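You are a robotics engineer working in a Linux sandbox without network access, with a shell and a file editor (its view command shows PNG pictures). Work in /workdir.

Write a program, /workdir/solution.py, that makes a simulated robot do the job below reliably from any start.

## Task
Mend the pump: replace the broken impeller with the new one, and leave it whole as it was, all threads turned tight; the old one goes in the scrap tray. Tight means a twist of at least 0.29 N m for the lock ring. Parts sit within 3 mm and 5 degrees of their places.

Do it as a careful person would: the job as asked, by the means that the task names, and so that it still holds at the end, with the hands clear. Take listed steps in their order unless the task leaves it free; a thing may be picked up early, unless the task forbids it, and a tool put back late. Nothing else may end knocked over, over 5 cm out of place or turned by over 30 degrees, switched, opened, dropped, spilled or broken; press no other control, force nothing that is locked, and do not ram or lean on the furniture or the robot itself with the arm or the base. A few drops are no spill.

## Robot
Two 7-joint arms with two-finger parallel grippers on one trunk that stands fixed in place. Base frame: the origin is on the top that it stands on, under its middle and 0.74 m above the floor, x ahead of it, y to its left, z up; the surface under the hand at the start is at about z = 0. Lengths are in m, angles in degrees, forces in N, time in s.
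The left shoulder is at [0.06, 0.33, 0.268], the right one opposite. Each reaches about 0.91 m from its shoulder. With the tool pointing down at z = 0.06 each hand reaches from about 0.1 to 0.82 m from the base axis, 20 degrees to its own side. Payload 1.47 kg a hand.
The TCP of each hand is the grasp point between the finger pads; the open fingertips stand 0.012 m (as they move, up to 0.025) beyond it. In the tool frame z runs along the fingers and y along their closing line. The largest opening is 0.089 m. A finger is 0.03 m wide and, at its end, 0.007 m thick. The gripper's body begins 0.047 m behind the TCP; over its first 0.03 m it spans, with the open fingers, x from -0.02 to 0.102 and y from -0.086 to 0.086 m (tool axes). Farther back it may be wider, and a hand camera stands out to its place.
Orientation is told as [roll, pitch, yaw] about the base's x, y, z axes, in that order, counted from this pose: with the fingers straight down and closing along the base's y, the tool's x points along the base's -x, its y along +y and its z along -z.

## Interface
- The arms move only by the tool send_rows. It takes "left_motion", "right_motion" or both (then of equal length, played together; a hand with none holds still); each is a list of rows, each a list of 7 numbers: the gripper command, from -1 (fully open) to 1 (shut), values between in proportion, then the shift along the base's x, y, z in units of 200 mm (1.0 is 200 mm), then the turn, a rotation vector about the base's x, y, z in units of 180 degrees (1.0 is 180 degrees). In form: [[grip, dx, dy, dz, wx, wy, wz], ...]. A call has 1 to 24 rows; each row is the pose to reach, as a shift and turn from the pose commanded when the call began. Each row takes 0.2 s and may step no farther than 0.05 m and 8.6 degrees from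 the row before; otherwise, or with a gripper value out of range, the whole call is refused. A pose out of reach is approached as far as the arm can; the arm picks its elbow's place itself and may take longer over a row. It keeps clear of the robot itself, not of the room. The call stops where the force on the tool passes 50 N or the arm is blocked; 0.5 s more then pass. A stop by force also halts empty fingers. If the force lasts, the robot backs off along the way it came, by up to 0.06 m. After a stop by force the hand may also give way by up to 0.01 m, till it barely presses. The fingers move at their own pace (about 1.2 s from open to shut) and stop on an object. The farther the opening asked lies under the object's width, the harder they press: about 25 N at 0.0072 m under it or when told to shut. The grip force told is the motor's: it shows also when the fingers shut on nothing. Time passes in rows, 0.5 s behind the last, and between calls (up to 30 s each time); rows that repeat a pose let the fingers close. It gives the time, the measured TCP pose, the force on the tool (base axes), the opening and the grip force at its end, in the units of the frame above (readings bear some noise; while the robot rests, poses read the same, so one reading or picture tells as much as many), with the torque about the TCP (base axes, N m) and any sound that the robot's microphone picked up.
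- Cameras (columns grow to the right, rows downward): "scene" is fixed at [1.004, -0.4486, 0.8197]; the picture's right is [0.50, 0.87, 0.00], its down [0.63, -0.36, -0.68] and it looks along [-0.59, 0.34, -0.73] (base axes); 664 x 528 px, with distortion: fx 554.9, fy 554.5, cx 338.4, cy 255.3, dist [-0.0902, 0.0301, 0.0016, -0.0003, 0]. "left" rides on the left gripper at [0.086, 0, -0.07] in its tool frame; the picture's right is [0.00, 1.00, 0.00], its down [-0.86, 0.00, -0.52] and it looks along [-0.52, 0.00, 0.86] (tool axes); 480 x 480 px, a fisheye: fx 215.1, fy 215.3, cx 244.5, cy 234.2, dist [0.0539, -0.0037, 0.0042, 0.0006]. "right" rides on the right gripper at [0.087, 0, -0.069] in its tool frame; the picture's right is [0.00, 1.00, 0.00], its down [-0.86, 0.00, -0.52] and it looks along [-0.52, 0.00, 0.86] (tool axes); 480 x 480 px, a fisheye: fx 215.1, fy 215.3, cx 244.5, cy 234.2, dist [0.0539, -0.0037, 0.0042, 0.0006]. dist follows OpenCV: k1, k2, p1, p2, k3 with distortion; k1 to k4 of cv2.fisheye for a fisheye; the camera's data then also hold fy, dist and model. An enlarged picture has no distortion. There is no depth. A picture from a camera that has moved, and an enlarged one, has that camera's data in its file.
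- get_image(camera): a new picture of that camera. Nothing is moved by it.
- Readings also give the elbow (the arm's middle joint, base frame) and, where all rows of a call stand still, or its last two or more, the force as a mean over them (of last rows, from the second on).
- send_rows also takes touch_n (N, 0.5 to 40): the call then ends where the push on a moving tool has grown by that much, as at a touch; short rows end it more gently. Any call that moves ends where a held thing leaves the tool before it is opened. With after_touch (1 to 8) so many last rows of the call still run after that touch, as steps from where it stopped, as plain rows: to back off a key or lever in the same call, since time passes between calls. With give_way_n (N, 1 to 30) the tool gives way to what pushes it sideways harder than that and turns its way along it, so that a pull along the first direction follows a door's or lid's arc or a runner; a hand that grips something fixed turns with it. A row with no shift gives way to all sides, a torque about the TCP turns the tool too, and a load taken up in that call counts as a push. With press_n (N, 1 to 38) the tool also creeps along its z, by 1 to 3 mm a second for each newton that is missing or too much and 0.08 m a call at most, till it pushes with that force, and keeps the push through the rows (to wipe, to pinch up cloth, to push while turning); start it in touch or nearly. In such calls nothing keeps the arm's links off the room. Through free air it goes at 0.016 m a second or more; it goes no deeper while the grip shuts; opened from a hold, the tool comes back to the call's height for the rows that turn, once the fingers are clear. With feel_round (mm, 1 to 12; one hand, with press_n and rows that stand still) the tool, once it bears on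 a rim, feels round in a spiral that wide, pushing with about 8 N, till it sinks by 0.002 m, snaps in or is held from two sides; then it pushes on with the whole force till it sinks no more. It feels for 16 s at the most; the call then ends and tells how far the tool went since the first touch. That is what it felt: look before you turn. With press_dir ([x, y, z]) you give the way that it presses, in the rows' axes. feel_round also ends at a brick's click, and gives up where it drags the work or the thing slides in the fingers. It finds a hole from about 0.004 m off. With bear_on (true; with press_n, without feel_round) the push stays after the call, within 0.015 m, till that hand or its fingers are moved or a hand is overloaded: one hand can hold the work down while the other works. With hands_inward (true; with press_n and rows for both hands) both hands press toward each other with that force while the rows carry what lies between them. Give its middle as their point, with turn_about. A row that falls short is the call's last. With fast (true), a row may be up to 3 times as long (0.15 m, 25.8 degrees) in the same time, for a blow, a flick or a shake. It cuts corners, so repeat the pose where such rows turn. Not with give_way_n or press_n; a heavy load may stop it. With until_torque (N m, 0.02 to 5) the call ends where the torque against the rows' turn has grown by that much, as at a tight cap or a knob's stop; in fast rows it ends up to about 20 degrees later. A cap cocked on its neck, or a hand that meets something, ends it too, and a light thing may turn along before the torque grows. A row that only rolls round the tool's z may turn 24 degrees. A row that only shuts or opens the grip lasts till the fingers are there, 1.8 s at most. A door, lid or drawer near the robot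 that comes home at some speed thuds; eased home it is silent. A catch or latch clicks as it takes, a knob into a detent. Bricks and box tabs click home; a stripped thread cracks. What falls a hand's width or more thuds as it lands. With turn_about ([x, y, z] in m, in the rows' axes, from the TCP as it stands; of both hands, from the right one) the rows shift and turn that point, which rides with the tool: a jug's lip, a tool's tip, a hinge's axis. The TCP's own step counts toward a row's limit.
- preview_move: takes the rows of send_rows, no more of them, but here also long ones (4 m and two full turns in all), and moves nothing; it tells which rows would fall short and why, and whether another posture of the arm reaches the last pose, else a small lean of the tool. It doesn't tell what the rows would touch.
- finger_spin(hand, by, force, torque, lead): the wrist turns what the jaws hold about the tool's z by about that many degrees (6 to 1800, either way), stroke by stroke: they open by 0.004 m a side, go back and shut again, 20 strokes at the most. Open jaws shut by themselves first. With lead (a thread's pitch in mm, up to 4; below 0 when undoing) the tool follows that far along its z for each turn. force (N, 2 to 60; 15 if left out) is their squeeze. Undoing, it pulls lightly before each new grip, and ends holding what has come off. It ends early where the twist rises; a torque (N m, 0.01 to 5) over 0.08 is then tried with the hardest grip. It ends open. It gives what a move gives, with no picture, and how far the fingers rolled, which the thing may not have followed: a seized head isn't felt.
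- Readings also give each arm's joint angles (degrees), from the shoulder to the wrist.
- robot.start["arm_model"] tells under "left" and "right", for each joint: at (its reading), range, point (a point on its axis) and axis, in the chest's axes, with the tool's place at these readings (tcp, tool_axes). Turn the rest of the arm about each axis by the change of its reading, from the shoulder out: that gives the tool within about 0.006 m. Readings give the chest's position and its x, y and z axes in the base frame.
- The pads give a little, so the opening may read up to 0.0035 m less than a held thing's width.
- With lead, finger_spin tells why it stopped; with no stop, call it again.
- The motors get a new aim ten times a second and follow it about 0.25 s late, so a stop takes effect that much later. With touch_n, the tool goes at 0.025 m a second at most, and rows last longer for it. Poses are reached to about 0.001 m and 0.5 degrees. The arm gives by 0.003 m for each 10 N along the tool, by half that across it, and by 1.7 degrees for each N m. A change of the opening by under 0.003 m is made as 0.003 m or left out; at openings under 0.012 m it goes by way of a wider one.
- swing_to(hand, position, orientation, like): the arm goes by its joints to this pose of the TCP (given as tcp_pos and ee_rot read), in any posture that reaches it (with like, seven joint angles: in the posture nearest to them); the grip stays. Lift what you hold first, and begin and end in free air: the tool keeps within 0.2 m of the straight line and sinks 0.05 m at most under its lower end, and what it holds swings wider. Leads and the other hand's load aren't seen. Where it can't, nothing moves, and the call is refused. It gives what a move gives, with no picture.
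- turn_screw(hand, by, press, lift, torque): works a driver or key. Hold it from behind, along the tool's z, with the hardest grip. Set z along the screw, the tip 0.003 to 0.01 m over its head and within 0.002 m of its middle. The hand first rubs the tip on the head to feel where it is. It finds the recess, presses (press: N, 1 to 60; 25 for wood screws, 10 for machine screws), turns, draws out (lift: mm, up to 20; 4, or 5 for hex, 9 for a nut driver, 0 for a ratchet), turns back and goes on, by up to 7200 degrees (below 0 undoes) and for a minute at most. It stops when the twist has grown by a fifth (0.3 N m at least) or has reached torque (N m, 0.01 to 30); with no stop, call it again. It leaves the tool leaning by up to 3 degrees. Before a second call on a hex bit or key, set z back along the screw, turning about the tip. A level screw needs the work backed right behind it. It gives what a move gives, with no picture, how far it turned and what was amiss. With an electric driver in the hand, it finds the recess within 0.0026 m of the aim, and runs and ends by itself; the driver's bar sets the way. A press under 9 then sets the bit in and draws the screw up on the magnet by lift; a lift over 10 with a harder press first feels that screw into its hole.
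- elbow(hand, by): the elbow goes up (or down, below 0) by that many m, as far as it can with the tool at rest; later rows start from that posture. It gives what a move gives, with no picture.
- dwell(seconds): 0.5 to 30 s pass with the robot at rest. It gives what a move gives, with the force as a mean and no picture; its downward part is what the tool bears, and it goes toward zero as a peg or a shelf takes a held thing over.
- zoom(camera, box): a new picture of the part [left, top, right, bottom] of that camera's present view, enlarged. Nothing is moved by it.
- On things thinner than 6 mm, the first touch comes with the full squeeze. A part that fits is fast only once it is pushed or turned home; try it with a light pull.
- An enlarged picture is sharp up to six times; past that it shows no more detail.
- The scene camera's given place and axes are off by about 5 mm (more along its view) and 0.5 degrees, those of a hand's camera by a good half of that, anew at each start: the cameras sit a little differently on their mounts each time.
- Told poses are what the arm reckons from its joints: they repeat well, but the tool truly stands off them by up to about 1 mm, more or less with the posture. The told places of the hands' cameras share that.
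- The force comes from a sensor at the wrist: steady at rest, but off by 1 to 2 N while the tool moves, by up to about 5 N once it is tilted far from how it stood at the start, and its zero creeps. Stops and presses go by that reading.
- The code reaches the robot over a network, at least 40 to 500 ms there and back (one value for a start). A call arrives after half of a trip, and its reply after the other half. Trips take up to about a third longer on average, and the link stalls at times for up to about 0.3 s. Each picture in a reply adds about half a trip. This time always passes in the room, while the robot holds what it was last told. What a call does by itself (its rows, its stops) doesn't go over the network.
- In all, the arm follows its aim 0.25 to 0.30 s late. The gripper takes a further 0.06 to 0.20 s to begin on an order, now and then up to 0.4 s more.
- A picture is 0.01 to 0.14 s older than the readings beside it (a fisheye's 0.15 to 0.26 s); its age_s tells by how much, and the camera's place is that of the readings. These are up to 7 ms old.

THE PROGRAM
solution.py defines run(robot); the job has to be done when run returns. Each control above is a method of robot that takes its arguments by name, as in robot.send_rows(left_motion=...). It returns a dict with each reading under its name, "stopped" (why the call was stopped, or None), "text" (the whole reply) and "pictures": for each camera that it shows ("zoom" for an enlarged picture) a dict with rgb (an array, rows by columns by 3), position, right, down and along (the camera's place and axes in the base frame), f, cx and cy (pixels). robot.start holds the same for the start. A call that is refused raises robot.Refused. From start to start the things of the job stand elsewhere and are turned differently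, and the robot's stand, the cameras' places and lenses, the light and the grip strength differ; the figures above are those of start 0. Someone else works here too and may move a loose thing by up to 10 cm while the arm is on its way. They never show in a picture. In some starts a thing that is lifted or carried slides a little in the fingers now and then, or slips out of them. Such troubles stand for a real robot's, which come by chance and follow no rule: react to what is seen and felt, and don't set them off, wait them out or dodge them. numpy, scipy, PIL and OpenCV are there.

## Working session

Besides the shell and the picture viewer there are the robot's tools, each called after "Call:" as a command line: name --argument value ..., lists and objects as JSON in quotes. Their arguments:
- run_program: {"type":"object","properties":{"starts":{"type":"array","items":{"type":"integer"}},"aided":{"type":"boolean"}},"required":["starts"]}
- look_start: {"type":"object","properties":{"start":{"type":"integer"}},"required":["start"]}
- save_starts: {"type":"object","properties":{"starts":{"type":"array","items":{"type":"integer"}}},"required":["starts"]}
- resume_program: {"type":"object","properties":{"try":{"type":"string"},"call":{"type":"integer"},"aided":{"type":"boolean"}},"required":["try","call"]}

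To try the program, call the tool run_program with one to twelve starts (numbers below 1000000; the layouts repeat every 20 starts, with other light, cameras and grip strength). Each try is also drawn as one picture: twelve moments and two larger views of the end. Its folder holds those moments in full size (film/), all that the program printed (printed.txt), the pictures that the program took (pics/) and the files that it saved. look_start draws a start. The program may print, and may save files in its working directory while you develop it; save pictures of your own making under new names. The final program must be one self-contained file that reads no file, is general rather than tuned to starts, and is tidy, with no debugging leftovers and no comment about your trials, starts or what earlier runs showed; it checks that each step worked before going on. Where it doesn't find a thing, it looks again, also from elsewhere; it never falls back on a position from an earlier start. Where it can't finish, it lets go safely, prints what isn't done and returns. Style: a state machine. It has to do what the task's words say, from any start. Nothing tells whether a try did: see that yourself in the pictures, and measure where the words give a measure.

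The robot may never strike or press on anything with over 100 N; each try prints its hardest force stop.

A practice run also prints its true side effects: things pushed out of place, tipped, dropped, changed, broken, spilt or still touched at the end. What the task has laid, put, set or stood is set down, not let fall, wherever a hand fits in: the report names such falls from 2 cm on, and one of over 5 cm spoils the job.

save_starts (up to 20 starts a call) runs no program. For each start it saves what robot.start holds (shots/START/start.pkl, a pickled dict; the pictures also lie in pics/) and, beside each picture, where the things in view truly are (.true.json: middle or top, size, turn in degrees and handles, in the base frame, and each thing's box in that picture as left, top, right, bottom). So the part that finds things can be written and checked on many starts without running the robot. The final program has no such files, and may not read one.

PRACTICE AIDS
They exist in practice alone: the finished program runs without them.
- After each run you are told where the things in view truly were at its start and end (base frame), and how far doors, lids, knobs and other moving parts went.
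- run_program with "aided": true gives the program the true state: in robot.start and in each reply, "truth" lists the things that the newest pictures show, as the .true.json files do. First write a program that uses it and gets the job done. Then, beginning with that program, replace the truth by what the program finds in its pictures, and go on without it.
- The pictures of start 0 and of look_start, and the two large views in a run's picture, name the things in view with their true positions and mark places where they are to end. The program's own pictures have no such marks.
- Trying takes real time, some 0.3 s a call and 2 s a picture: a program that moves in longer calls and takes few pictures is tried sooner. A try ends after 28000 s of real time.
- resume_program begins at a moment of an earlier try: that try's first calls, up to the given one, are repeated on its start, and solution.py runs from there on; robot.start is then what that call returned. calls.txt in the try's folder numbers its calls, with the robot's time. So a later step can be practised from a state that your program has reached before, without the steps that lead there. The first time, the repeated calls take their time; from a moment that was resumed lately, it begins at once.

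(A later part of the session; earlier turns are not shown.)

```bash
cd /workdir && cat src/b_vision.py
```

```text
# ---------------------------------------------------------------------------- pictures

SHRINK = 3
DIRECTIONS = 8


def fingertip(gap):
    """How far the fingertips stand beyond the TCP at this opening."""
    return float(np.interp(gap, [0.03, 0.058, 0.075, 0.089], [0.0253, 0.0215, 0.0174, 0.0125]))


def tints(rgb, reference):
    """Lightness, redness and blueness against a reference colour, on a log scale."""
    r, g, b = np.moveaxis(np.log(rgb + 8.0) - np.log(reference + 8.0), -1, 0)
    return (r + g + b) / 3, r - g, b - (r + g) / 2


COLOURS = {
    "table": lambda light, red, blue: (abs(red) < 0.06) & (abs(blue) < 0.07) & (light > -0.7) & (light < 0.35),
    "yellow": lambda light, red, blue: ramp(blue, -0.55, -0.85) * ramp(red, 0.6, 0.4),
    "blue": lambda light, red, blue: ramp(blue, 0.4, 0.65) * ramp(red, -0.1, -0.22),
    "red": lambda light, red, blue: ramp(red, 0.6, 0.85),
    "brown": lambda light, red, blue: ramp(red, 0.13, 0.2) * ramp(red, 0.6, 0.48) * ramp(blue, -0.1, -0.22)
    * ramp(blue, -1.1, -0.85),
    "white": lambda light, red, blue: ramp(blue, 0.03, 0.08) * ramp(blue, 0.36, 0.26) * ramp(light, -0.85, -0.05)
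    * ramp(abs(red), 0.22, 0.14),
}


class View:
    """One picture with the means to project into it. hand is the tool's frame and the opening, if it rides on one."""

    def __init__(self, camera, picture, hand=None):
        self.camera, self.picture, self.hand = camera, picture, hand
        self.told = Frame(np.array(picture["position"]), np.array([picture[k] for k in ("right", "down", "along")]).T)
        self.masks = {}

    @property
    def eye(self):
        error = self.camera.error
        return Frame(self.told.world(error[:3]), self.told.rot @ turn(error[3:]))

    @cached_property
    def smooth(self):
        return cv2.GaussianBlur(self.picture["rgb"].astype(np.float32), (0, 0), 0.7 if "dist" in self.picture else 1.2)

    @cached_property
    def edge_maps(self):
        """For each of a few directions, how clear an edge across it runs near each pixel of the shrunken picture."""
        gx, gy = (cv2.Sobel(self.smooth, cv2.CV_32F, *order, scale=0.125) for order in ((1, 0), (0, 1)))
        level = cv2.blur(self.smooth.mean(axis=-1), (15, 15)) + 40.0
        maps = []
        for a in np.arange(DIRECTIONS) * math.pi / DIRECTIONS:
            across, along = norm(gx * math.cos(a) + gy * math.sin(a)), norm(gy * math.cos(a) - gx * math.sin(a))
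            clear = cv2.GaussianBlur(ramp((across - 1.8 * along) / level, 0.008, 0.03).astype(np.float32), (0, 0), 1.0)
            near = cv2.GaussianBlur(cv2.dilate(clear, np.ones((3, 3), np.uint8)), (0, 0), 1.5)
            maps.append(cv2.resize(near, None, fx=1 / SHRINK, fy=1 / SHRINK, interpolation=cv2.INTER_AREA))
        return maps

    def mask(self, colour):
        if colour not in self.masks:
            self.masks[colour] = COLOURS[colour](*tints(self.smooth, self.camera.table)).astype(np.float32)
        return self.masks[colour]

    def project(self, points):
        """Pixels of the points; far outside of the picture for those that the lens doesn't take in."""
        x, y, z = np.moveaxis(self.eye.local(points), -1, 0)
        lens = self.picture
        if lens.get("model") == "fisheye":
            angle = np.arctan2(np.hypot(x, y), z)
            bent = angle * np.polyval([*lens["dist"][::-1], 1.0], angle ** 2) / np.maximum(np.hypot(x, y), 1e-9)
            u, v, seen = x * bent, y * bent, angle < 1.1
        else:
            u, v, seen = x / np.maximum(z, 0.01), y / np.maximum(z, 0.01), z > 0.01
            if "dist" in lens:
                k1, k2, p1, p2, k3 = lens["dist"]
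                r2 = u * u + v * v
                bent, seen = np.polyval([k3, k2, k1, 1.0], r2), seen & (r2 < 1.2)
                u, v = (u * bent + 2 * p1 * u * v + p2 * (r2 + 2 * u * u),
                        v * bent + 2 * p2 * u * v + p1 * (r2 + 2 * v * v))
        pixels = np.stack([lens["cx"] + lens["f"] * u, lens["cy"] + lens.get("fy", lens["f"]) * v], axis=-1)
        return np.where(seen[..., None], pixels, -1e4)

    def on_plane(self, pixel, point, normal):
        """Where the ray through a pixel of an enlarged picture meets a plane."""
        lens, eye = self.picture, self.eye
        ray = eye.rot @ [pixel[0] - lens["cx"], pixel[1] - lens["cy"], lens["f"]]
        return eye.pos + ray * ((point - eye.pos) @ normal) / (ray @ normal)

    def scale(self, points):
        """Pixels to a metre at these points."""
        return self.picture["f"] / norm(points - self.eye.pos)

    def shows(self, points, margin=0):
        """Which points lie in the picture and aren't behind the gripper's body."""
        pixels = self.project(points)
        size = np.array(self.picture["rgb"].shape[1::-1])
        shown = ((pixels >= margin) & (pixels <= size - 1 - margin)).all(axis=-1)
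        if self.hand:
            sight = (points - self.eye.pos) @ self.hand[0].rot
            shown &= -sight[..., 0] < 1.9 * sight[..., 2]
        return shown

    def behind_fingers(self, points):
        if not self.hand:
            return np.zeros(len(points), bool)
        tool, gap = self.hand
        eye = tool.local(self.eye.pos)
        sight = tool.local(points) - eye
        steps = np.minimum(np.arange(0.06, 0.15, 0.0015), norm(sight)[:, None])
        x, y, z = np.moveaxis(eye + unit(sight)[:, None] * steps[..., None], -1, 0)
        back, aside = fingertip(gap) - z, abs(y) - gap / 2
        return ((abs(x) < 0.017) & (back > -0.002) & (aside > -0.001)
                & (aside < 0.014 + 1.5 * np.maximum(back - 0.03, 0.0))).any(axis=1)

    def sample(self, image, pixels):
        """The image's values at pixels given as a table with two or more dimensions; zero outside of it."""
        pixels = pixels.astype(np.float32)
        return cv2.remap(image, pixels[..., 0], pixels[..., 1], cv2.INTER_LINEAR)

    def from_above(self, colour, grid):
        """Where the colour shows on a grid of points."""
        return self.sample(self.mask(colour), self.project(grid)) * self.shows(grid)


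def table_grid(z, step, centre=(0.42, 0.0), half=(0.52, 0.62)):
    xs, ys = (np.arange(c - h, c + h + step / 2, step) for c, h in zip(centre, half))
    return np.stack(np.broadcast_arrays(xs[:, None], ys[None, :], z), axis=-1)


class Camera:
    """A camera, the colour that the bare table has for it, and the measured error of its told place."""

    def __init__(self, robot, name, arm=None):
        self.robot, self.name, self.arm = robot, name, arm
        self.error = np.zeros(6)
        self.first = self.view(robot.start["pictures"][name])
        if arm:
            self.mount = Frame(arm.tool.local(self.first.told.pos), arm.tool.rot.T @ self.first.told.rot)
        ground = table_grid(0.0, 0.006, (0.35, 0.0), (0.25, 0.35))
        colours = self.first.sample(self.first.smooth, self.first.project(ground))[self.first.shows(ground)]
        self.table = self.commonest(colours) if len(colours) else np.full(3, 128.0)

    @staticmethod
    def commonest(colours):
        """The colour that most of these share, leaving aside blacks and whites."""
        light, red, blue = tints(colours, np.full(3, 128.0))
        tint = np.stack([red, blue, light / 4], axis=-1)
        likeness = [(norm(tint - t) < 0.05) & (light > -0.8) for t in tint[::max(1, len(tint) // 200)]]
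        return np.median(colours[max(likeness, key=np.count_nonzero)], axis=0)

    def view(self, picture):
        return View(self, picture, self.arm and (self.arm.tool, self.arm.gap))

    def wide(self):
        return self.view(self.robot.get_image(camera=self.name)["pictures"][self.name])

    def close_up(self, point, radius):
        """An enlarged picture of what lies within radius of the point, or None if that is out of view."""
        present = self.view(self.first.picture)
        if self.arm:
            present.told = Frame(self.arm.tool.world(self.mount.pos), self.arm.tool.rot @ self.mount.rot)
        if not present.shows(point, margin=8):
            return None
        size = np.array(present.picture["rgb"].shape[1::-1])
        half = np.clip(radius * present.scale(point), size.min() / 12, size.min() / 3)
        middle = np.clip(present.project(point), half, size - half)
        box = [int(round(edge)) for edge in (*(middle - half), *(middle + half))]
        return self.view(self.robot.zoom(camera=self.name, box=box)["pictures"]["zoom"])


# ---------------------------------------------------------------------------- finding parts in pictures

Fit = namedtuple("Fit", "pose score")


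def unhidden(points, view, solids):
    """Which of the points the view sees past the hand and the solids (parts with poses)."""
    sight = points[:, None] + unit(view.eye.pos - points)[:, None] * np.arange(0.0008, 0.06, 0.0012)[:, None]
    seen = view.shows(points, margin=4) & ~view.behind_fingers(points)
    for part, pose in solids:
        seen &= ~part.contains(pose, sight).any(axis=1)
    return seen


def outline(part, pose, view, others=()):
    """Points on the part's edges that the view can see, the edges' directions and the slack of the model there."""
    frame = pose.frame
    eye = frame.local(view.eye.pos)
    rows = []
    for rim in part.rims:
        for a in np.linspace(0.0, 2 * math.pi, max(24, int(rim.radius * 4000)), endpoint=False):
            rows.append((rim.radius, a, rim.height, 1.0, rim.slack))
    for tube in part.tubes:
        if tube.smooth and tube.radius < math.hypot(*eye[:2]):
            slack = max([rim.slack for rim in part.rims if rim.radius == tube.radius], default=0.0)
            for side in (-1, 1):
                a = math.atan2(eye[1], eye[0]) + side * math.acos(tube.radius / math.hypot(*eye[:2]))
                rows += [(tube.radius, a, h, 0.0, slack) for h in np.arange(tube.bottom + 0.001, tube.top, 0.002)]
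    radius, a, height, is_rim, slack = np.array(rows).T
    points = frame.world(np.stack([radius * np.cos(a), radius * np.sin(a), height], axis=-1))
    along = np.stack([-np.sin(a) * is_rim, np.cos(a) * is_rim, 1.0 - is_rim], axis=-1) @ frame.rot.T
    seen = unhidden(points, view, [(part, pose), *others])
    return points[seen], along[seen], slack[seen]


def colour_share(part, pose, view, others=()):
    """How much of the part's visible surface has its colour."""
    a = np.linspace(0.0, 2 * math.pi, 24, endpoint=False)
    circle = np.stack([np.cos(a), np.sin(a), 0 * a], axis=-1)
    points = pose.frame.world(np.vstack([circle * (tube.radius - 0.002) + UP * (tube.bottom + tube.top) / 2
                                         for tube in part.coloured]))
    points = points[unhidden(points, view, others)]
    return float(view.sample(view.mask(part.colour), view.project(points)[None]).mean()) if len(points) else 0.0


def edge_offsets(view, points, along, reach):
    """For each point: how far off the nearest clear edge lies (px), how clear it is, and px per m of shift."""
    pixels = view.project(points)
    slopes = np.stack([view.project(points + 1e-4 * e) - pixels for e in np.eye(3)], axis=-1) / 1e-4
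    tangent = unit(np.einsum("nij,nj->ni", slopes, along))
    normal = tangent[:, ::-1] * [1.0, -1.0]
    reach = max(2.5, reach * float(np.median(view.scale(points))))
    steps = np.arange(-math.ceil(reach) - 1, math.ceil(reach) + 1.1, 0.5)
    across = pixels[:, None] + normal[:, None] * steps[:, None]
    profile = np.mean([view.sample(view.smooth, across + tangent[:, None] * s) for s in (-1.5, 0.0, 1.5)], axis=0)
    rise = norm(profile[:, 3:] - profile[:, :-3])
    steps = (steps[3:] + steps[:-3]) / 2
    clarity = rise / (profile.mean(axis=(1, 2))[:, None] + 40.0)
    peak = (rise[:, 1:-1] >= rise[:, :-2]) & (rise[:, 1:-1] > rise[:, 2:])
    merit = peak * np.sqrt(clarity[:, 1:-1]) * np.exp(-(steps[1:-1] / reach) ** 2)
    row, best = np.arange(len(points)), merit.argmax(axis=1) + 1
    left, top, right = (rise[row, best + k] for k in (-1, 0, 1))
    offset = steps[best] + np.clip(0.25 * (right - left) / np.maximum(2 * top - left - right, 1e-6), -0.25, 0.25)
    return offset, ramp(clarity[row, best], 0.02, 0.07) * peak.any(axis=1), np.einsum("ni,nij->nj", normal, slopes)


def fit_outline(part, first, views, leeway, axes=np.eye(3), others=(), calibrate=False):
    """Move the part from its first pose till its outline lies on the edges in the views.

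    leeway says how far it may be off: in m along the three axes and in degrees about them. With calibrate,
    the error of the camera's place is worked out too. The score is the share of the outline that meets edges.
    """
    camera, pose, pivot = views[0].camera, first, part.middle(first)
    spread = np.concatenate([leeway, [0.004] * 3 + [0.5] * 3 if calibrate else []])
    change, first_error = np.zeros(len(spread)), camera.error
    for reach in (0.002, 0.002, 0.0015, 0.0015, 0.001, 0.0008, 0.0006, 0.0006):
        rows, offsets, weights, met = [], [], [], []
        for view in views:
            points, along, slack = outline(part, pose, view, others)
            if len(points) < 20:
                continue
            offset, clarity, slope = edge_offsets(view, points, along, reach + slack.max())
            columns = [slope @ axes, np.radians(np.cross(points - part.middle(pose), slope) @ axes)]
            if calibrate:
                eye = view.eye
                columns += [-slope @ eye.rot, -np.radians(np.cross(points - eye.pos, slope) @ eye.rot)]
            noise = np.hypot(0.6, slack * view.scale(points))
            width = np.maximum(2 * noise, 0.5 * reach * view.scale(points))
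            rows.append(np.hstack(columns))
            offsets.append(offset)
            weights.append(clarity / (1 + (offset / width) ** 2) ** 2 / (3 * noise) ** 2)
            met.append(clarity * (abs(offset) < 2 * noise))
        if not rows:
            return Fit(first, 0.0)
        rows, offsets, weights = np.vstack(rows), np.concatenate(offsets), np.concatenate(weights)
        change = change + np.linalg.solve(rows.T @ (rows * weights[:, None]) + np.diag(spread ** -2.0),
                                          rows.T @ (weights * offsets) - change / spread ** 2)
        pose = first.moved(-pivot).out_of(Frame(pivot + axes @ change[:3], turn(axes @ change[3:6])))
        if calibrate:
            camera.error = first_error + change[6:]
    return Fit(pose, float(np.concatenate(met).mean()))


def slide_to_edges(part, pose, view, normal, reach, others):
    """Slide the part by up to reach, in the plane with that normal, to where its outline and colour suit the view."""
    points, along, _ = outline(part, pose, view, others)
    if len(points) < 20:
        return Fit(pose, 0.0)
    middle = part.middle(pose)
    pixels = view.project(points)
    du, dv = (view.project(points + 1e-4 * along) - pixels).T
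    directions = np.round(np.arctan2(-du, dv) * DIRECTIONS / math.pi).astype(int) % DIRECTIONS
    span = int(reach * view.scale(middle) / SHRINK) + 1

    def gather(images, spots):
        cells = np.clip(spots // SHRINK, 0, len(images[0]) - 2 * span - 1).astype(int)
        return sum(image[v:v + 2 * span + 1, u:u + 2 * span + 1] for image, (u, v) in zip(images, cells)) / len(cells)

    maps = [np.pad(image, span) for image in view.edge_maps]
    colour = np.pad(cv2.blur(view.mask(part.colour), (11, 11))[1::SHRINK, 1::SHRINK], span)
    coloured = (points - pose.foot) @ pose.axis > part.coloured[0].bottom - 1e-4
    merit = gather([maps[d] for d in directions], pixels + 0.5)
    if coloured.any():
        merit *= 0.5 + 0.5 * ramp(gather([colour] * coloured.sum(), pixels[coloured] + 0.5), 0.0, 0.3)
    _, score, _, best = cv2.minMaxLoc(merit)
    pixel = view.project(middle) + (np.array(best) - span) * SHRINK
    return Fit(pose.moved(view.on_plane(pixel, middle, normal) - middle), score)


def best_fit(part, view, groups, leeway, reach, axes=np.eye(3), others=()):
    """The best pose out of groups of guesses, which may be off by reach across the third of the axes.

    The likeliest guess of each group is fitted to the edges; a fit in the wrong colour doesn't count.
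    """
    best = Fit(None, 0.0)
    for guesses in groups:
        rough = max((slide_to_edges(part, guess, view, axes[:, 2], reach, others) for guess in guesses),
                    key=lambda fit: fit.score)
        if rough.score > 0.15:
            rough = slide_to_edges(part, rough.pose, view, axes[:, 2], 0.004, others)
            pose, score = fit_outline(part, rough.pose, [view], leeway, axes, others)
            score *= float(ramp(colour_share(part, pose, view, others), 0.02, 0.1))
            best = max(best, Fit(pose, score), key=lambda fit: fit.score)
    return best


def likely_places(part, view, z, count):
    """The places on the plane of height z where a patch of the part's colour and size shows, likeliest first."""
    step = 0.003
    grid = table_grid(z, step)
    inner = int(2 * part.radius / step) | 1
    outer = inner + 12
    flat = view.from_above(part.colour, grid)
    inside = cv2.blur(flat, (inner, inner))
    around = (cv2.blur(flat, (outer, outer)) * outer ** 2 - inside * inner ** 2) / (outer ** 2 - inner ** 2)
    paper = cv2.blur(view.from_above("white", grid), (3 * outer, 3 * outer))
    merit = (inside - 1.2 * around) * ramp(paper, 0.7, 0.1)
    peaks = (merit == cv2.dilate(merit, np.ones((13, 13), np.uint8))) & (merit > 0.05)
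    return list(grid[peaks][np.argsort(-merit[peaks])][:count])


def calibrate(views, guess):
    """The closed pump's pose from close-ups all round it; also sets the error of the camera's place."""
    fits = [(view, best_fit(CLOSED, view, [[guess]], [0.01, 0.01, 0.005, 1.0, 1.0, 1.0], 0.02)) for view in views]
    fits = [(view, fit.pose) for view, fit in fits if fit.score > 0.5]
    if len(fits) < 4:
        return Fit(guess, 0.0)
    rows = np.vstack([np.hstack([np.eye(3), -view.told.rot]) for view, _ in fits])
    offsets = np.concatenate([CLOSED.middle(pose) - CLOSED.middle(guess) for _, pose in fits])
    change = np.linalg.solve(rows.T @ rows + np.diag([0.0, 0.0, 10.0, 0.05, 0.05, 0.05]), rows.T @ offsets)
    camera = views[0].camera
    camera.error = camera.error + np.concatenate([change[3:], np.zeros(3)])
    return fit_outline(CLOSED, guess.moved(at(change, 0.0)), [view for view, _ in fits],
                       [0.01, 0.01, 0.0007, 0.15, 0.15, 0.15], calibrate=True)


class Tray:
    """The outline of the scrap tray's rim."""

    HEIGHT, FLOOR, AREA = 0.03, 0.004, 0.0165

    def __init__(self, corners):
        self.corners = corners
        self.centre = at(cv2.minAreaRect(corners)[0], 0.0)

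    @classmethod
    def seen_in(cls, view):
        step = 0.003
        grid = table_grid(cls.HEIGHT, step)
        red = (view.from_above("red", grid) > 0.5).astype(np.uint8)
        count, labels = cv2.connectedComponents(cv2.dilate(red, np.ones((15, 15), np.uint8)))
        patches = sorted((grid[(labels == label) & (red > 0)] for label in range(1, count)), key=len, reverse=True)
        for patch in patches:
            corners = cv2.convexHull(patch[:, :2].astype(np.float32))
            if len(patch) * step ** 2 > 0.35 * cls.AREA and 0.6 < cv2.contourArea(corners) / cls.AREA < 1.7:
                return cls(corners)
        return None

    def depth(self, point):
        """How far inside the rim the point lies."""
        return cv2.pointPolygonTest(self.corners, (float(point[0]), float(point[1])), True)


class Room:
    """A map of how high things may stand, in levels over a grid on the table.

    What a picture shows in front of bare table is empty, and so is all above it. But where many
    pictures show no such gap, something tall may hang over the spot.
    """

    STEP, LEVELS = 0.008, 50

    def __init__(self):
        self.ground = table_grid(0.0, self.STEP)
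        self.lowest_gap = np.full(self.ground.shape[:2], self.LEVELS)
        self.doubt = np.zeros(self.ground.shape[:2])
        self.distances = None

    def add(self, view):
        bare = cv2.erode(cv2.medianBlur(view.mask("table").astype(np.uint8), 3), np.ones((3, 3), np.uint8))
        gap = np.full_like(self.lowest_gap, self.LEVELS)
        for level in reversed(range(self.LEVELS * 2 // 3)):
            grid = self.ground + UP * level * self.STEP
            gap[(view.sample(bare, view.project(grid)) > 0) & view.shows(grid)] = level
        shown = view.shows(self.ground)
        shown[shown] = ~view.behind_fingers(self.ground[shown])
        self.doubt += shown * np.where(gap == self.LEVELS, 2, -1)
        self.lowest_gap = np.minimum(self.lowest_gap, gap)
        self.distances = None

    @property
    def top(self):
        tall = ndimage.binary_opening(self.doubt > 0, iterations=6)
        return ndimage.grey_closing(np.where(tall, self.LEVELS, self.lowest_gap), size=3)

    def clearance(self, points):
        """How far the points are from anything that may stand on the table; below zero inside of it."""
        if self.distances is None:
            filled = np.arange(self.LEVELS) < self.top[..., None]
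            self.distances = ndimage.distance_transform_edt(~filled) - ndimage.distance_transform_edt(filled)
        cells = np.moveaxis(points - self.ground[0, 0], -1, 0) / self.STEP
        return self.STEP * ndimage.map_coordinates(self.distances, cells, order=1, mode="nearest")
```

```bash
cd /workdir && cat src/c_arm.py src/e_run.py src/dev.py
```

```text
# ---------------------------------------------------------------------------- the arms

MAX_GAP = 0.089
MAX_ROWS = 24


def tool_axes(yaw, lean=0.0):
    """Tool axes with the fingers down; a lean above zero lowers the camera's side."""
    return turn(UP * yaw) @ turn([0.0, -lean, 0.0]) @ TOOL_DOWN


def split_axes(rot):
    """Tool axes as a yaw and the turn that is left over."""
    _, _, z, w = Rotation.from_matrix(rot @ TOOL_DOWN).as_quat()
    yaw = wrap(math.degrees(2 * math.atan2(z, w)))
    return yaw, turn_of(turn(-UP * yaw) @ rot @ TOOL_DOWN)


class Readings:
    """The robot's latest readings, shared by both arms."""

    def __init__(self, robot):
        self.robot, self.latest = robot, robot.start


class Arm:
    """One arm. Its twist is the tool's yaw, counted from the pose with the camera on the side away from the shoulder."""

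    def __init__(self, readings, side):
        self.readings, self.robot, self.side = readings, readings.robot, side
        self.shoulder = at(self.robot.start["arm_model"][side]["point"][0], 0.0)
        self.sense = 1 if side == "left" else -1
        self.command = -1.0
        self.aim = self.tool
        self.camera = Camera(self.robot, side, self)

    def read(self, name):
        return np.array(self.readings.latest[f"{self.side}_{name}"])

    @property
    def tool(self):
        rot = Rotation.from_euler("xyz", self.read("ee_rot"), degrees=True).as_matrix()
        return Frame(self.read("tcp_pos"), rot @ TOOL_DOWN)

    @property
    def gap(self):
        return float(self.read("finger_gap"))

    def twist_of(self, frame):
        return wrap(split_axes(frame.rot)[0] - heading(frame.pos - self.shoulder) - 180.0)

    def frame(self, point, twist=0.0, lean=0.0):
        return Frame(np.array(point, float), tool_axes(heading(point - self.shoulder) + 180.0 + twist, lean))

    def line(self, start, goal, step, turn_step):
        """Frames along a straight line, turning the way that keeps the wrist inside its range."""
        (yaw, lean), (_, last_lean) = split_axes(start.rot), split_axes(goal.rot)
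        twist = self.twist_of(start)
        if start is self.aim:
            wrist = self.sense * self.read("joint angles")[6]
            twist = wrist + wrap(twist - wrist)
        sweep = self.twist_of(goal) - twist + wrap(heading(goal.pos - self.shoulder) - heading(start.pos - self.shoulder))
        if apart(goal.pos, start.pos) < 0.003 and abs(sweep) > 30 and max(norm(lean), norm(last_lean)) < 1.5 \
                and abs(goal.pos[2] - start.pos[2]) < 0.003:
            turn_step *= 2.5
        count = max(1, math.ceil(norm(goal.pos - start.pos) / step),
                    math.ceil((abs(sweep) + norm(last_lean - lean)) / turn_step))
        return [Frame(start.pos + (goal.pos - start.pos) * s,
                      turn(UP * (yaw + sweep * s)) @ turn(lean + (last_lean - lean) * s) @ TOOL_DOWN)
                for s in np.arange(1, count + 1) / count]

    def rows(self, frames):
        return {f"{self.side}_motion": [
            [float(v) for v in (self.command, *((f.pos - self.aim.pos) / 0.2), *(turn_of(f.rot @ self.aim.rot.T) / 180))]
            for f in frames]}

    def play(self, frames, **options):
        """Send the frames as rows. Gives why the move ended early, or None."""
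        for first in range(0, len(frames), MAX_ROWS):
            batch = frames[first:first + MAX_ROWS]
            reply = self.readings.latest = self.robot.send_rows(**self.rows(batch), **options)
            stopped = reply["stopped"] or ("out of reach" if "out of reach" in reply["text"] else None)
            self.aim = self.tool if stopped or "press_n" in options else batch[-1]
            if stopped:
                return stopped
        return None

    def go(self, goal, step=0.03, turn_step=8.0, **options):
        return self.play(self.line(self.aim, goal, step, turn_step) + [goal], **options)

    def wait(self, rows=2):
        return self.play([self.aim] * rows)

    def settle(self):
        """Trim out what the tool, at rest in free air, is off from its aim."""
        goal = self.aim
        for _ in range(5):
            shift, twist = goal.pos - self.tool.pos, turn_of(goal.rot @ self.tool.rot.T)
            if norm(shift) < 0.0003 and norm(twist) < 0.25:
                return
            gain = 0.9 if norm(shift) > 0.0015 else 0.6
            if self.play([Frame(goal.pos + gain * shift, turn(gain * twist) @ goal.rot)] * 2):
                return
            self.aim = goal

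    def fingers(self, width):
        self.command = float(np.clip(1 - 2 * width / MAX_GAP, -1.0, 1.0))
        return self.wait()

    def reaches(self, goals):
        """Whether the arm can pass through these frames in turn."""
        frames, start = [], self.aim
        for goal in goals:
            frames += self.line(start, goal, 0.25, 60.0)
            start = goal
        try:
            return "fall short" not in self.robot.preview_move(**self.rows(frames))["text"]
        except self.robot.Refused:
            return False


def run(robot):
    Job(robot).run()


# ======== development harness ========
import pickle, time, traceback, os
np.set_printoptions(precision=1, suppress=True, linewidth=200)
LOG = open('log.txt', 'w'); DATA = []; TRUTH = {}; J = [None]
NAMES = {RING: 'lock ring', COVER: 'pump cover', OLD: 'broken impeller', NEW: 'new impeller', CLOSED: 'lock ring'}
def log(*a):
    LOG.write(' '.join(str(x) for x in a) + '\n'); LOG.flush()
def now():
    return J[0].main.readings.latest['t']
class Spy:
    def __init__(s, r): s.r = r; s.start = r.start; s.Refused = r.Refused; s.note(r.start)
    def note(s, x):
        for t in x.get('truth', []): TRUTH[t['name']] = t
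    def __getattr__(s, n):
        f = getattr(s.r, n)
        def g(**k):
            try: x = f(**k)
            except s.Refused as e: log('      REFUSED', n, str(e)[:200]); raise
            s.note(x)
            if n == 'send_rows':
                ex = [l for l in x['text'].split('\n') if not l.startswith(('left_', 'right_', 'chest', 't:', 'left joints', 'right joints'))]
                sd = 'left' if 'left_motion' in k else 'right'
                if J[0] and J[0].torque > 0 and J[0].main.gap < .06: log('        Tz', x[sd + '_wrist_torque'][2], x[sd + '_ee_rot'][2], TRUTH.get('lock ring', {}).get('yaw'))
                if J[0] and J[0].held is not None and 'touch_n' in k and J[0].state == 'insert':
                    rot = Rotation.from_euler('xyz', x[sd + '_ee_rot'], degrees=True).as_matrix() @ TOOL_DOWN
                    log('        foot', (J[0].held.out_of(Frame(np.array(x[sd + '_tcp_pos']), rot)).foot - J[0].pump) * 1000)
                if x['stopped'] or any(w in x['text'] for w in ('reach', 'sound', 'thud', 'click', 'crack')): log('      !', x['t'], x[sd + '_tcp_pos'], x[sd + '_wrist_force'], x[sd + '_wrist_torque'], [e[:150] for e in ex])
            if n == 'preview_move' and 'fall short' in x['text']: log('      preview:', x['text'][:140].replace('\n', ' '))
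            return x
        return g
def terr(part, pose):
    t = TRUTH.get(NAMES[part])
    if pose is None: return 'none' + (f" truth {t['centre']} {t['tilt']}" if t else '')
    m = pose.point(.01) if part is CLOSED else part.middle(pose)
    return f"mid {m*1000} tilt {pose.tilt:.1f}" + (f" ERR {(m-t['centre'])*1000} ttilt {t['tilt']}" if t else '')
def keep(tag, v, part, extra):
    p = dict(v.picture); p['rgb'] = cv2.imencode('.jpg', p['rgb'][..., ::-1], [1, 97])[1]
    DATA.append(dict(tag=tag, jpg=1, pic=p, hand=(tuple(v.hand[0]), v.hand[1]) if v.hand else None, table=v.camera.table, error=v.camera.error, name=NAMES[part], closed=part is CLOSED, truth=TRUTH.get(NAMES[part]), pump=J[0].pump, cam=v.camera.name, **extra))
_best = best_fit
def best_fit(part, view, groups, leeway, reach, axes=np.eye(3), others=()):
    t = time.time(); f = _best(part, view, groups, leeway, reach, axes, others)
    if DATA and DATA[-1].get('id') == id(view): DATA[-1]['fits'].append((f.pose and tuple(f.pose), f.score))
    else: keep('fit', view, part, dict(id=id(view), fits=[(f.pose and tuple(f.pose), f.score)], first=tuple(groups[0][0]), others=[(o.name, tuple(p)) for o, p in others])); J.append(view)
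    log(f"    fit#{len(DATA)-1} {part.name} {view.camera.name} n{sum(map(len,groups))} sc {f.score:.2f} {terr(part, f.pose)} ({time.time()-t:.1f}s)")
    return f
def spy_state(name):
    f = getattr(Job, name)
    def g(self, *a):
        if name != 'give_up': log(f"{now():6.1f} {name.upper()} [{len(self.steps)}] {self.arm.side} tcp {self.arm.tool.pos*1000} tw {self.arm.twist_of(self.arm.tool):.0f} gap {self.arm.gap}" + (f" held {self.held.foot*1000} ang {self.held_angle():.1f}" if self.held is not None else ''))
        self.state = name
        try:
            if name in HOOKS: HOOKS[name](self)
            return f(self, *a)
        except (Slipped, Blocked, Stuck) as e:
            log('   EXC', type(e).__name__, e, [f'{x.name}:{x.lineno}' for x in traceback.extract_tb(e.__traceback__)[1:]]); raise
    g.__name__ = name; setattr(Job, name, g)
for _n in 'survey measure_pump locate grasp unscrew lift inspect set_down scrap insert let_go screw_on tighten check refit finish recover back_off give_up'.split(): spy_state(_n)
def spy_result(name, fmt):
    f = getattr(Job, name)
    def g(self, *a, **k):
        r = f(self, *a, **k); log('   ', name, fmt(self, r)); return r
    setattr(Job, name, g)
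spy_result('choose_grip', lambda s, r: f'{s.arm.side} {r}')
spy_result('tighten', lambda s, r: f"torque {s.torque:.2f} ring yaw {TRUTH.get('lock ring', {}).get('yaw')}"); Job.tighten.__name__ = 'tighten'
spy_result('ring_height', lambda s, r: r and round(r * 1000, 2))
spy_result('measure_grip', lambda s, r: f'{r} {s.held.foot*1000} {s.held_angle():.1f}')
_cal = calibrate
def calibrate(v, g):
    r = _cal(v, g); log('    calibrated', round(r.score, 2), terr(CLOSED, r.pose), v[0].camera.error * [1000, 1000, 1000, 10, 10, 10]); return r
HOOKS = {}
def run(robot):
    job = J[0] = Job(Spy(robot))
    try: job.run()
    except Exception: log(traceback.format_exc()); raise
    finally:
        pickle.dump(DATA, open('data.pkl', 'wb'))
        c = Counter()
        for (k, n), v in job.visits.items(): c[n] += v
        print({n: c[n] for n in ('grasp', 'set_down', 'insert', 'screw_on', 'recover', 'back_off') if c[n]})
```

```bash
cd /workdir && sed -n 1,400p src/d_job.py
```

```text
# ---------------------------------------------------------------------------- the job

ASIDE, TRAY, PUMP = "off the pump", "in the scrap tray", "in its place on the pump"
STEPS = [(RING, ASIDE), (COVER, ASIDE), (OLD, TRAY), (NEW, PUMP), (COVER, PUMP), (RING, PUMP)]

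# Heights of a part's foot on its way in: clear of the pump, where the close fit begins, and where it is let go.
Entry = namedtuple("Entry", "above gate rest")
ENTRIES = {NEW: Entry(0.103, 0.075, 0.040), COVER: Entry(0.121, 0.091, 0.085), RING: Entry(0.143, 0.095, 0.0855)}
FEELERS = 0.0008 * np.array([(0, 0), (1, 0), (-1, 0), (0, 1), (0, -1), (2, 0), (-2, 0),
                             (1, 1), (-1, -1), (1, -1), (-1, 1), (0, 2), (0, -2)])

TRAVEL = 0.19          # height of the TCP at which a held part clears the pump
LOOKOUT = 0.33         # height of the TCP at which the hand clears all that is on the table
SPARE = 0.019          # how much wider than a part the fingers open
TWISTS = (0, 30, -30, 60, -60, 90, -90, 120, -120)
LEANS = (0, -22, 22, -38)
LEAN_RANGE = (-50.0, 32.0)
STROKE = 130.0         # a stroke on the ring runs between these twists to either side
PITCH = 0.002
TIGHT = 0.29           # the least torque that counts as tight
TORQUE = 0.45          # the torque aimed at
SURE, LIKELY = 0.65, 0.52
MAX_VISITS = 15


class Slipped(Exception):
    """The held part has left the fingers."""


class Blocked(Exception):
    """A move didn't get to its goal."""


class Stuck(Exception):
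    """The job can't be finished."""


def fingertips(frame, gap):
    tip = fingertip(gap)
    return frame.world(np.array([(x, y, tip) for x in (-0.015, 0.015) for y in (-gap / 2, gap / 2)]))


def hand_points(frame, gap):
    """Points on the outside of the fingers, the gripper's body and its camera."""
    fingers = [(-0.015, 0.012, 0.02), (0.015, 0.012, 0.02), (0.0, 0.025, -0.005), (0.0, 0.042, -0.04)]
    body = [(0.1, 0.025, -0.05), (0.06, 0.015, -0.047), (0.12, 0.02, -0.08), (-0.06, 0.02, -0.13)]
    half = [(x, y + gap / 2, z) for x, y, z in fingers] + body
    return frame.world(np.array([(x, side * y, z) for x, y, z in half for side in (-1, 1)]))


class Job:
    """The state machine. Each state is a method that does one thing and returns the next state."""

    def __init__(self, robot):
        self.robot = robot
        readings = Readings(robot)
        self.main, self.helper = Arm(readings, "left"), Arm(readings, "right")
        self.arm = self.main      # the arm at work; the other one is parked
        self.scene = Camera(robot, "scene")
        self.room = Room()
        self.steps = list(STEPS)
        self.visits = Counter()
        self.pump = None          # the pump's axis, on the table
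        self.tray = None
        self.known = {}           # where each part was last seen or put
        self.held = None          # the held part's pose in the tool's frame
        self.bad_spots = []
        self.idle_torque = 0.0    # what the wrist reads about the vertical with open fingers
        self.torque = 0.0         # the most that it has felt in the present stroke on the ring

    @property
    def part(self):
        return self.steps[0][0] if self.steps else RING

    def run(self):
        state, trouble = self.survey, None
        while state and not trouble:
            self.visits[len(self.steps), state.__name__] += 1
            try:
                if max(self.visits.values()) > MAX_VISITS:
                    raise Stuck(f"too many tries to {state.__name__.replace('_', ' ')}")
                state = state()
            except Slipped:
                state = self.recover
            except (Blocked, self.robot.Refused):
                state = self.back_off
            except Stuck as reason:
                trouble = reason
        if trouble:
            self.give_up(trouble)

    # ------------------------------------------------------------------------ states

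    def survey(self):
        """Find the pump, give the work to the arm on its side and park the other one."""
        for arm in (self.main, self.helper):
            self.room.add(arm.camera.first)
        pose = self.search(CLOSED)
        if pose is None:
            raise Stuck("the pump is nowhere to be seen")
        self.known[CLOSED] = pose
        if (pose.foot[1] < -0.02) == (self.main.side == "left"):
            self.main, self.helper = self.helper, self.main
        self.arm = self.helper
        self.take_over(self.main)
        return self.measure_pump

    def measure_pump(self):
        """Look round from over the pump, then measure its axis and the camera's place from all sides."""
        arm, pose = self.arm, self.known[CLOSED]
        arm.fingers(MAX_GAP)
        twist = math.copysign(120.0, arm.twist_of(arm.aim))
        views = []
        for height in (LOOKOUT, 0.2, 0.128):
            for share in (1, 0, -1):
                self.travel(arm.frame(at(pose.foot, height), share * twist), direct=share != 1 or height < TRAVEL)
                arm.wait()
                if height == LOOKOUT:
                    self.look_round(arm.camera)
                else:
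                    views.append(arm.camera.close_up(CLOSED.middle(pose), 0.055))
            twist = -twist
            if height > TRAVEL:
                pose = self.sight(CLOSED, arm.camera, CLOSED.middle(pose)).pose
                if pose is None:
                    return self.survey
                pose = Pose(at(pose.foot, CLOSED.seat), UP)
        pose, score = calibrate(views, pose)
        if score < SURE:
            return self.measure_pump
        self.pump = at(pose.foot, 0.0)
        self.known = {part: Pose(at(self.pump, part.seat), UP) for part in (RING, COVER, OLD)}
        return self.locate

    def locate(self):
        """See where the present step's part is, and tick the step off if it is where it belongs."""
        part, goal = self.steps[0]
        pose = self.search(part)
        if pose is None:
            raise Stuck(f"the {part.name} is nowhere to be seen")
        self.known[part] = pose
        if not self.has_arrived(part, pose, goal):
            return self.grasp
        self.steps.pop(0)
        return self.locate if self.steps else self.screw_on

    def grasp(self):
        """Come down on the part, looking on the way that it is still there, and shut the fingers on it."""
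        part, pose = self.part, self.known[self.part]
        twist, lean = self.choose_grip(part, pose)
        arm = self.arm
        arm.fingers(part.width + SPARE)
        for last in (False, True):
            grip, hover = self.grip_frames(part, pose, twist, lean)
            if last:
                self.move(hover, 0.01)
                arm.settle()
                if self.move(grip, 0.004, touch_n=5):
                    if norm(arm.tool.pos - grip.pos) > 0.006:
                        raise Blocked
                    self.move(arm.aim.moved(UP * 0.0015))
            elif self.travel(hover):
                raise Blocked
            if not self.is_seated(part, pose):
                seen = self.sight(part, arm.camera, part.middle(pose), pose, thorough=False).pose
                if seen is None or not self.is_near(part, seen, pose, 0.004 if last else 0.015):
                    return self.back_off
                pose = self.known[part] = seen
        arm.settle()
        if not self.shut_on(part):
            return self.back_off
        return self.unscrew if part is RING and self.is_seated(part, pose) else self.lift

    def unscrew(self):
        """Pull lightly at the ring; as long as it holds, undo it by another stroke."""
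        arm = self.arm
        grip, before = arm.aim, arm.tool.pos[2]
        arm.play([grip.moved(UP * 0.003)] * 4)
        if arm.tool.pos[2] - before > 0.002:
            self.known[RING] = Pose(at(self.pump, arm.tool.pos[2] - RING.hold), UP)
            return self.lift
        self.move(grip)
        arm.fingers(RING.width + SPARE)
        self.move(arm.frame(grip.pos, -STROKE))
        arm.settle()
        if not self.shut_on(RING):
            return self.back_off
        height = min(grip.pos[2] + PITCH * STROKE / 180, ENTRIES[RING].rest + RING.hold + 0.001)
        self.move(arm.frame(at(grip.pos, height), STROKE))
        return self.unscrew

    def lift(self):
        """Ease the part up and out, and bring it to the height for carrying."""
        start = self.arm.aim
        self.held = self.known[self.part].within(self.arm.tool)
        if self.move(start.moved(UP * 0.02), 0.004, touch_n=12):
            self.move(start)
            self.held = None
            return self.back_off
        self.move(start.moved(UP * 0.055), 0.01)
        self.move(start.at_height(TRAVEL), 0.02)
        return self.inspect

    def inspect(self):
        """Look at how the part sits in the fingers and decide where it goes."""
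        goal = self.steps[0][1]
        measured = self.measure_grip()
        if goal == TRAY:
            return self.scrap
        if goal == PUMP and measured and self.arm is self.main and self.is_straight():
            return self.insert
        return self.set_down

    def set_down(self):
        """Put the part on a free spot of the table, as upright as this grip allows."""
        lean, upright = self.resting_lean()
        foot_outward = 0.0 if self.held_angle() > 0 else 180.0
        for spot in self.free_spots():
            frames = [self.placing(spot, 0.0, twist, lean) for twist in TWISTS]
            costs = [abs(wrap(twist + (0.0 if upright else foot_outward))) / (300 if upright else 60) for twist in TWISTS]
            choice = self.easiest(frames, costs, self.part.width + SPARE, tries=4)
            if choice is not None:
                self.bad_spots.append(spot)
                self.travel(frames[choice].moved(UP * 0.03))
                self.lower_onto(0.0)
                self.bad_spots.pop()
                return self.let_go
        raise Stuck("there is no free spot on the table within reach")

    def scrap(self):
        """Put the part down in the tray, looking on the way that the tray is still there."""
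        lean, _ = self.resting_lean()
        frame = self.tray and self.tray_frame(self.held, lean)
        if frame is None:
            return self.set_down
        spot = self.part.middle(self.held.out_of(frame))
        for goal in (frame.at_height(TRAVEL), frame.moved(UP * (Tray.HEIGHT + 0.012))):
            self.travel(goal)
            self.tray = Tray.seen_in(self.arm.camera.wide())
            if self.tray is None or self.tray.depth(spot) < 0.022:
                return self.back_off
        self.lower_onto(Tray.FLOOR)
        return self.let_go

    def insert(self):
        """One try at lowering the part into its place; each further try aims a little aside."""
        arm, part, entry = self.arm, self.part, ENTRIES[self.part]
        tries = self.visits[len(self.steps), "insert"] - 1
        centre = (self.pump + at(self.known[COVER].foot, 0.0)) / 2 if part is RING else self.pump
        centre = centre + arm.frame(centre).rot[:, :2] @ FEELERS[tries % len(FEELERS)]
        self.travel(self.placing(centre, entry.above, 0.0, self.held_angle()))
        if not (self.measure_grip() and self.is_straight()):
            return self.set_down
        above = self.placing(centre, entry.above, 0.0, self.held_angle())
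        self.move(above, 0.01)
        arm.settle()
        for height in entry.gate + np.array([0.016, 0.012, 0.008, 0.005, 0.002]):
            foot = self.held.out_of(arm.tool).foot
            if self.move(arm.aim.moved(at(0.6 * (centre - foot), height - foot[2])), 0.003, touch_n=4):
                break
        else:
            for _ in range(3):
                self.move(arm.aim.at_height(above.pos[2] - entry.above + entry.rest - 0.004), 0.0015, touch_n=3)
                depth = self.held.out_of(arm.tool).foot[2]
                if depth < entry.rest + 0.002 or depth > entry.gate - 0.003:
                    break
            if depth < entry.gate - 0.004:
                return self.let_go
        self.move(arm.aim.at_height(above.pos[2]), 0.006)
        return self.set_down if tries % 5 == 4 else self.insert

    def let_go(self):
        self.known[self.part] = self.held.out_of(self.arm.tool)
        self.held = None
        self.arm.fingers(self.part.width + SPARE)
        self.move(self.arm.aim.moved(UP * 0.04), 0.01)
        self.rise()
        return self.locate

    def screw_on(self):
        """One stroke of doing the ring up: briskly while it is far from home, then slowly till the twist rises."""
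        arm = self.arm
        arm.fingers(RING.width + SPARE)
        start = arm.frame(at(self.pump, self.known[RING].foot[2] + RING.hold), STROKE)
        if self.travel(start, direct=apart(arm.aim.pos, self.pump) < 0.004):
            raise Blocked
        arm.settle()
        left = self.ring_height()
        if left is None or left > 0.004 and self.visits[0, "screw_on"] % 7 == 0:
            return self.refit
        self.idle_torque, self.torque = arm.read("wrist_torque")[2], 0.0
        if not self.shut_on(RING):
            return self.back_off
        near_home = left < 0.0024
        if self.move(arm.frame(start.pos, -STROKE), turn_step=1.0 if near_home else 8.0, press_n=4, until_torque=0.2):
            return self.tighten if near_home else self.check
        return self.screw_on

    def tighten(self):
        """Turn on, degree by degree, till the wrist has felt the torque aimed at or the stroke is used up."""
        arm = self.arm
        for _ in range(60):
            self.move(Frame(arm.aim.pos, turn(-UP) @ arm.aim.rot))
            self.torque = max(self.torque, arm.read("wrist_torque")[2] - self.idle_torque)
            if self.torque > TORQUE or arm.twist_of(arm.aim) < -STROKE:
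                break
        return self.check

    def check(self):
        """Let go of the ring and see that it sits as deep as at first, with the cover under it."""
        self.arm.fingers(RING.width + SPARE)
        self.move(self.arm.aim.at_height(0.15), 0.01)
        closed = Pose(at(self.pump, CLOSED.seat), UP)
        seen = self.sight(CLOSED, self.arm.camera, CLOSED.middle(closed), closed, thorough=False).pose
        left = self.ring_height()
        if seen is None or left is None or left > 0.0015 or seen.tilt > 3.0:
            return self.refit
        return self.finish if self.torque > 1.3 * TIGHT else self.screw_on

    def refit(self):
        """The ring doesn't go home: take it off again and start over from the cover."""
        self.steps = [(RING, ASIDE), (COVER, PUMP), (RING, PUMP)]
        self.visits = Counter({key: count for key, count in self.visits.items() if key[1] == "refit"})
        if self.visits[0, "refit"] > 2:
            raise Stuck("the lock ring doesn't go home")
        return self.back_off

    def finish(self):
        self.travel(self.arm.frame(at(self.pump, LOOKOUT)))
        print(f"The pump is mended; its lock ring was turned tight with {self.torque:.2f} N m.")
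        return None

    def recover(self):
        """The part has slipped out: let it come to rest and look for it under the hand."""
        below = self.part.middle(self.held.out_of(self.arm.tool))
        over_pump = apart(below, self.pump) < 0.01
        self.known[self.part] = self.part.resting(below, self.part.seat if over_pump else 0.0)
        self.held = None
        self.arm.wait(10)
        return self.back_off

    def back_off(self):
        """Rise clear of the work and take stock."""
        if self.held is None:
            self.arm.fingers(max(self.arm.gap, self.part.width + SPARE))
        self.rise()
        if self.held is not None:
            return self.inspect
        if self.pump is None:
            return self.survey
        return self.locate if self.steps else self.screw_on

    def give_up(self, trouble):
        """Put down what is held, bring the hand clear and say what is left to do."""
        for action in ([self.set_down, self.let_go] if self.held is not None else [self.back_off]):
            try:
                action()
            except (Slipped, Blocked, Stuck, self.robot.Refused):
                break
        todo = [f"the {part.name} {goal}" for part, goal in self.steps] + ["the lock ring turned tight"]
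        print(f"Stopped: {trouble}. Not done: {'; '.join(todo)}.")

    # ------------------------------------------------------------------------ moving

    def move(self, goal, step=0.03, **options):
        """Move the working arm in a line. Gives whether a touch or twist that was felt for ended the move."""
        stopped = self.arm.go(goal, step, **options)
        if self.held is not None and (self.arm.gap < self.part.width / 2 or "left the tool" in (stopped or "")):
            raise Slipped
        if stopped and (stopped == "out of reach" or not {"touch_n", "until_torque"} & set(options)):
            raise Blocked
        return bool(stopped)

    def route(self, goal):
        """The way to a frame: up to a safe height, across, and down."""
        here = self.arm.aim
        across = max(goal.pos[2], TRAVEL, min(here.pos[2], LOOKOUT))
        return [here.at_height(max(here.pos[2], TRAVEL)), goal.at_height(across), goal]

    def travel(self, goal, direct=False):
        """Go to a frame, feeling the way where it is low. Gives whether the hand touched something."""
        step = 0.03 if self.held is None else 0.02
        direct |= apart(goal.pos, self.arm.aim.pos) < 0.004 and norm(turn_of(goal.rot @ self.arm.aim.rot.T)) < 9.0
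        if not direct:
            for frame in self.route(goal)[:2]:
                if norm(frame.pos - self.arm.aim.pos) > 0.001 or norm(turn_of(frame.rot @ self.arm.aim.rot.T)) > 0.5:
                    self.move(frame, step)
        if goal.pos[2] > min(self.arm.aim.pos[2], TRAVEL) - 0.004:
            return self.move(goal, step)
        if self.arm.aim.pos[2] > TRAVEL + 0.02:
            self.move(goal.at_height(TRAVEL), step)
        return self.move(goal, 0.005, touch_n=6)

    def rise(self):
        if self.arm.aim.pos[2] < TRAVEL - 0.001:
            self.move(self.arm.aim.at_height(TRAVEL), 0.03 if self.held is None else 0.01)
        self.arm.aim = self.arm.tool
```

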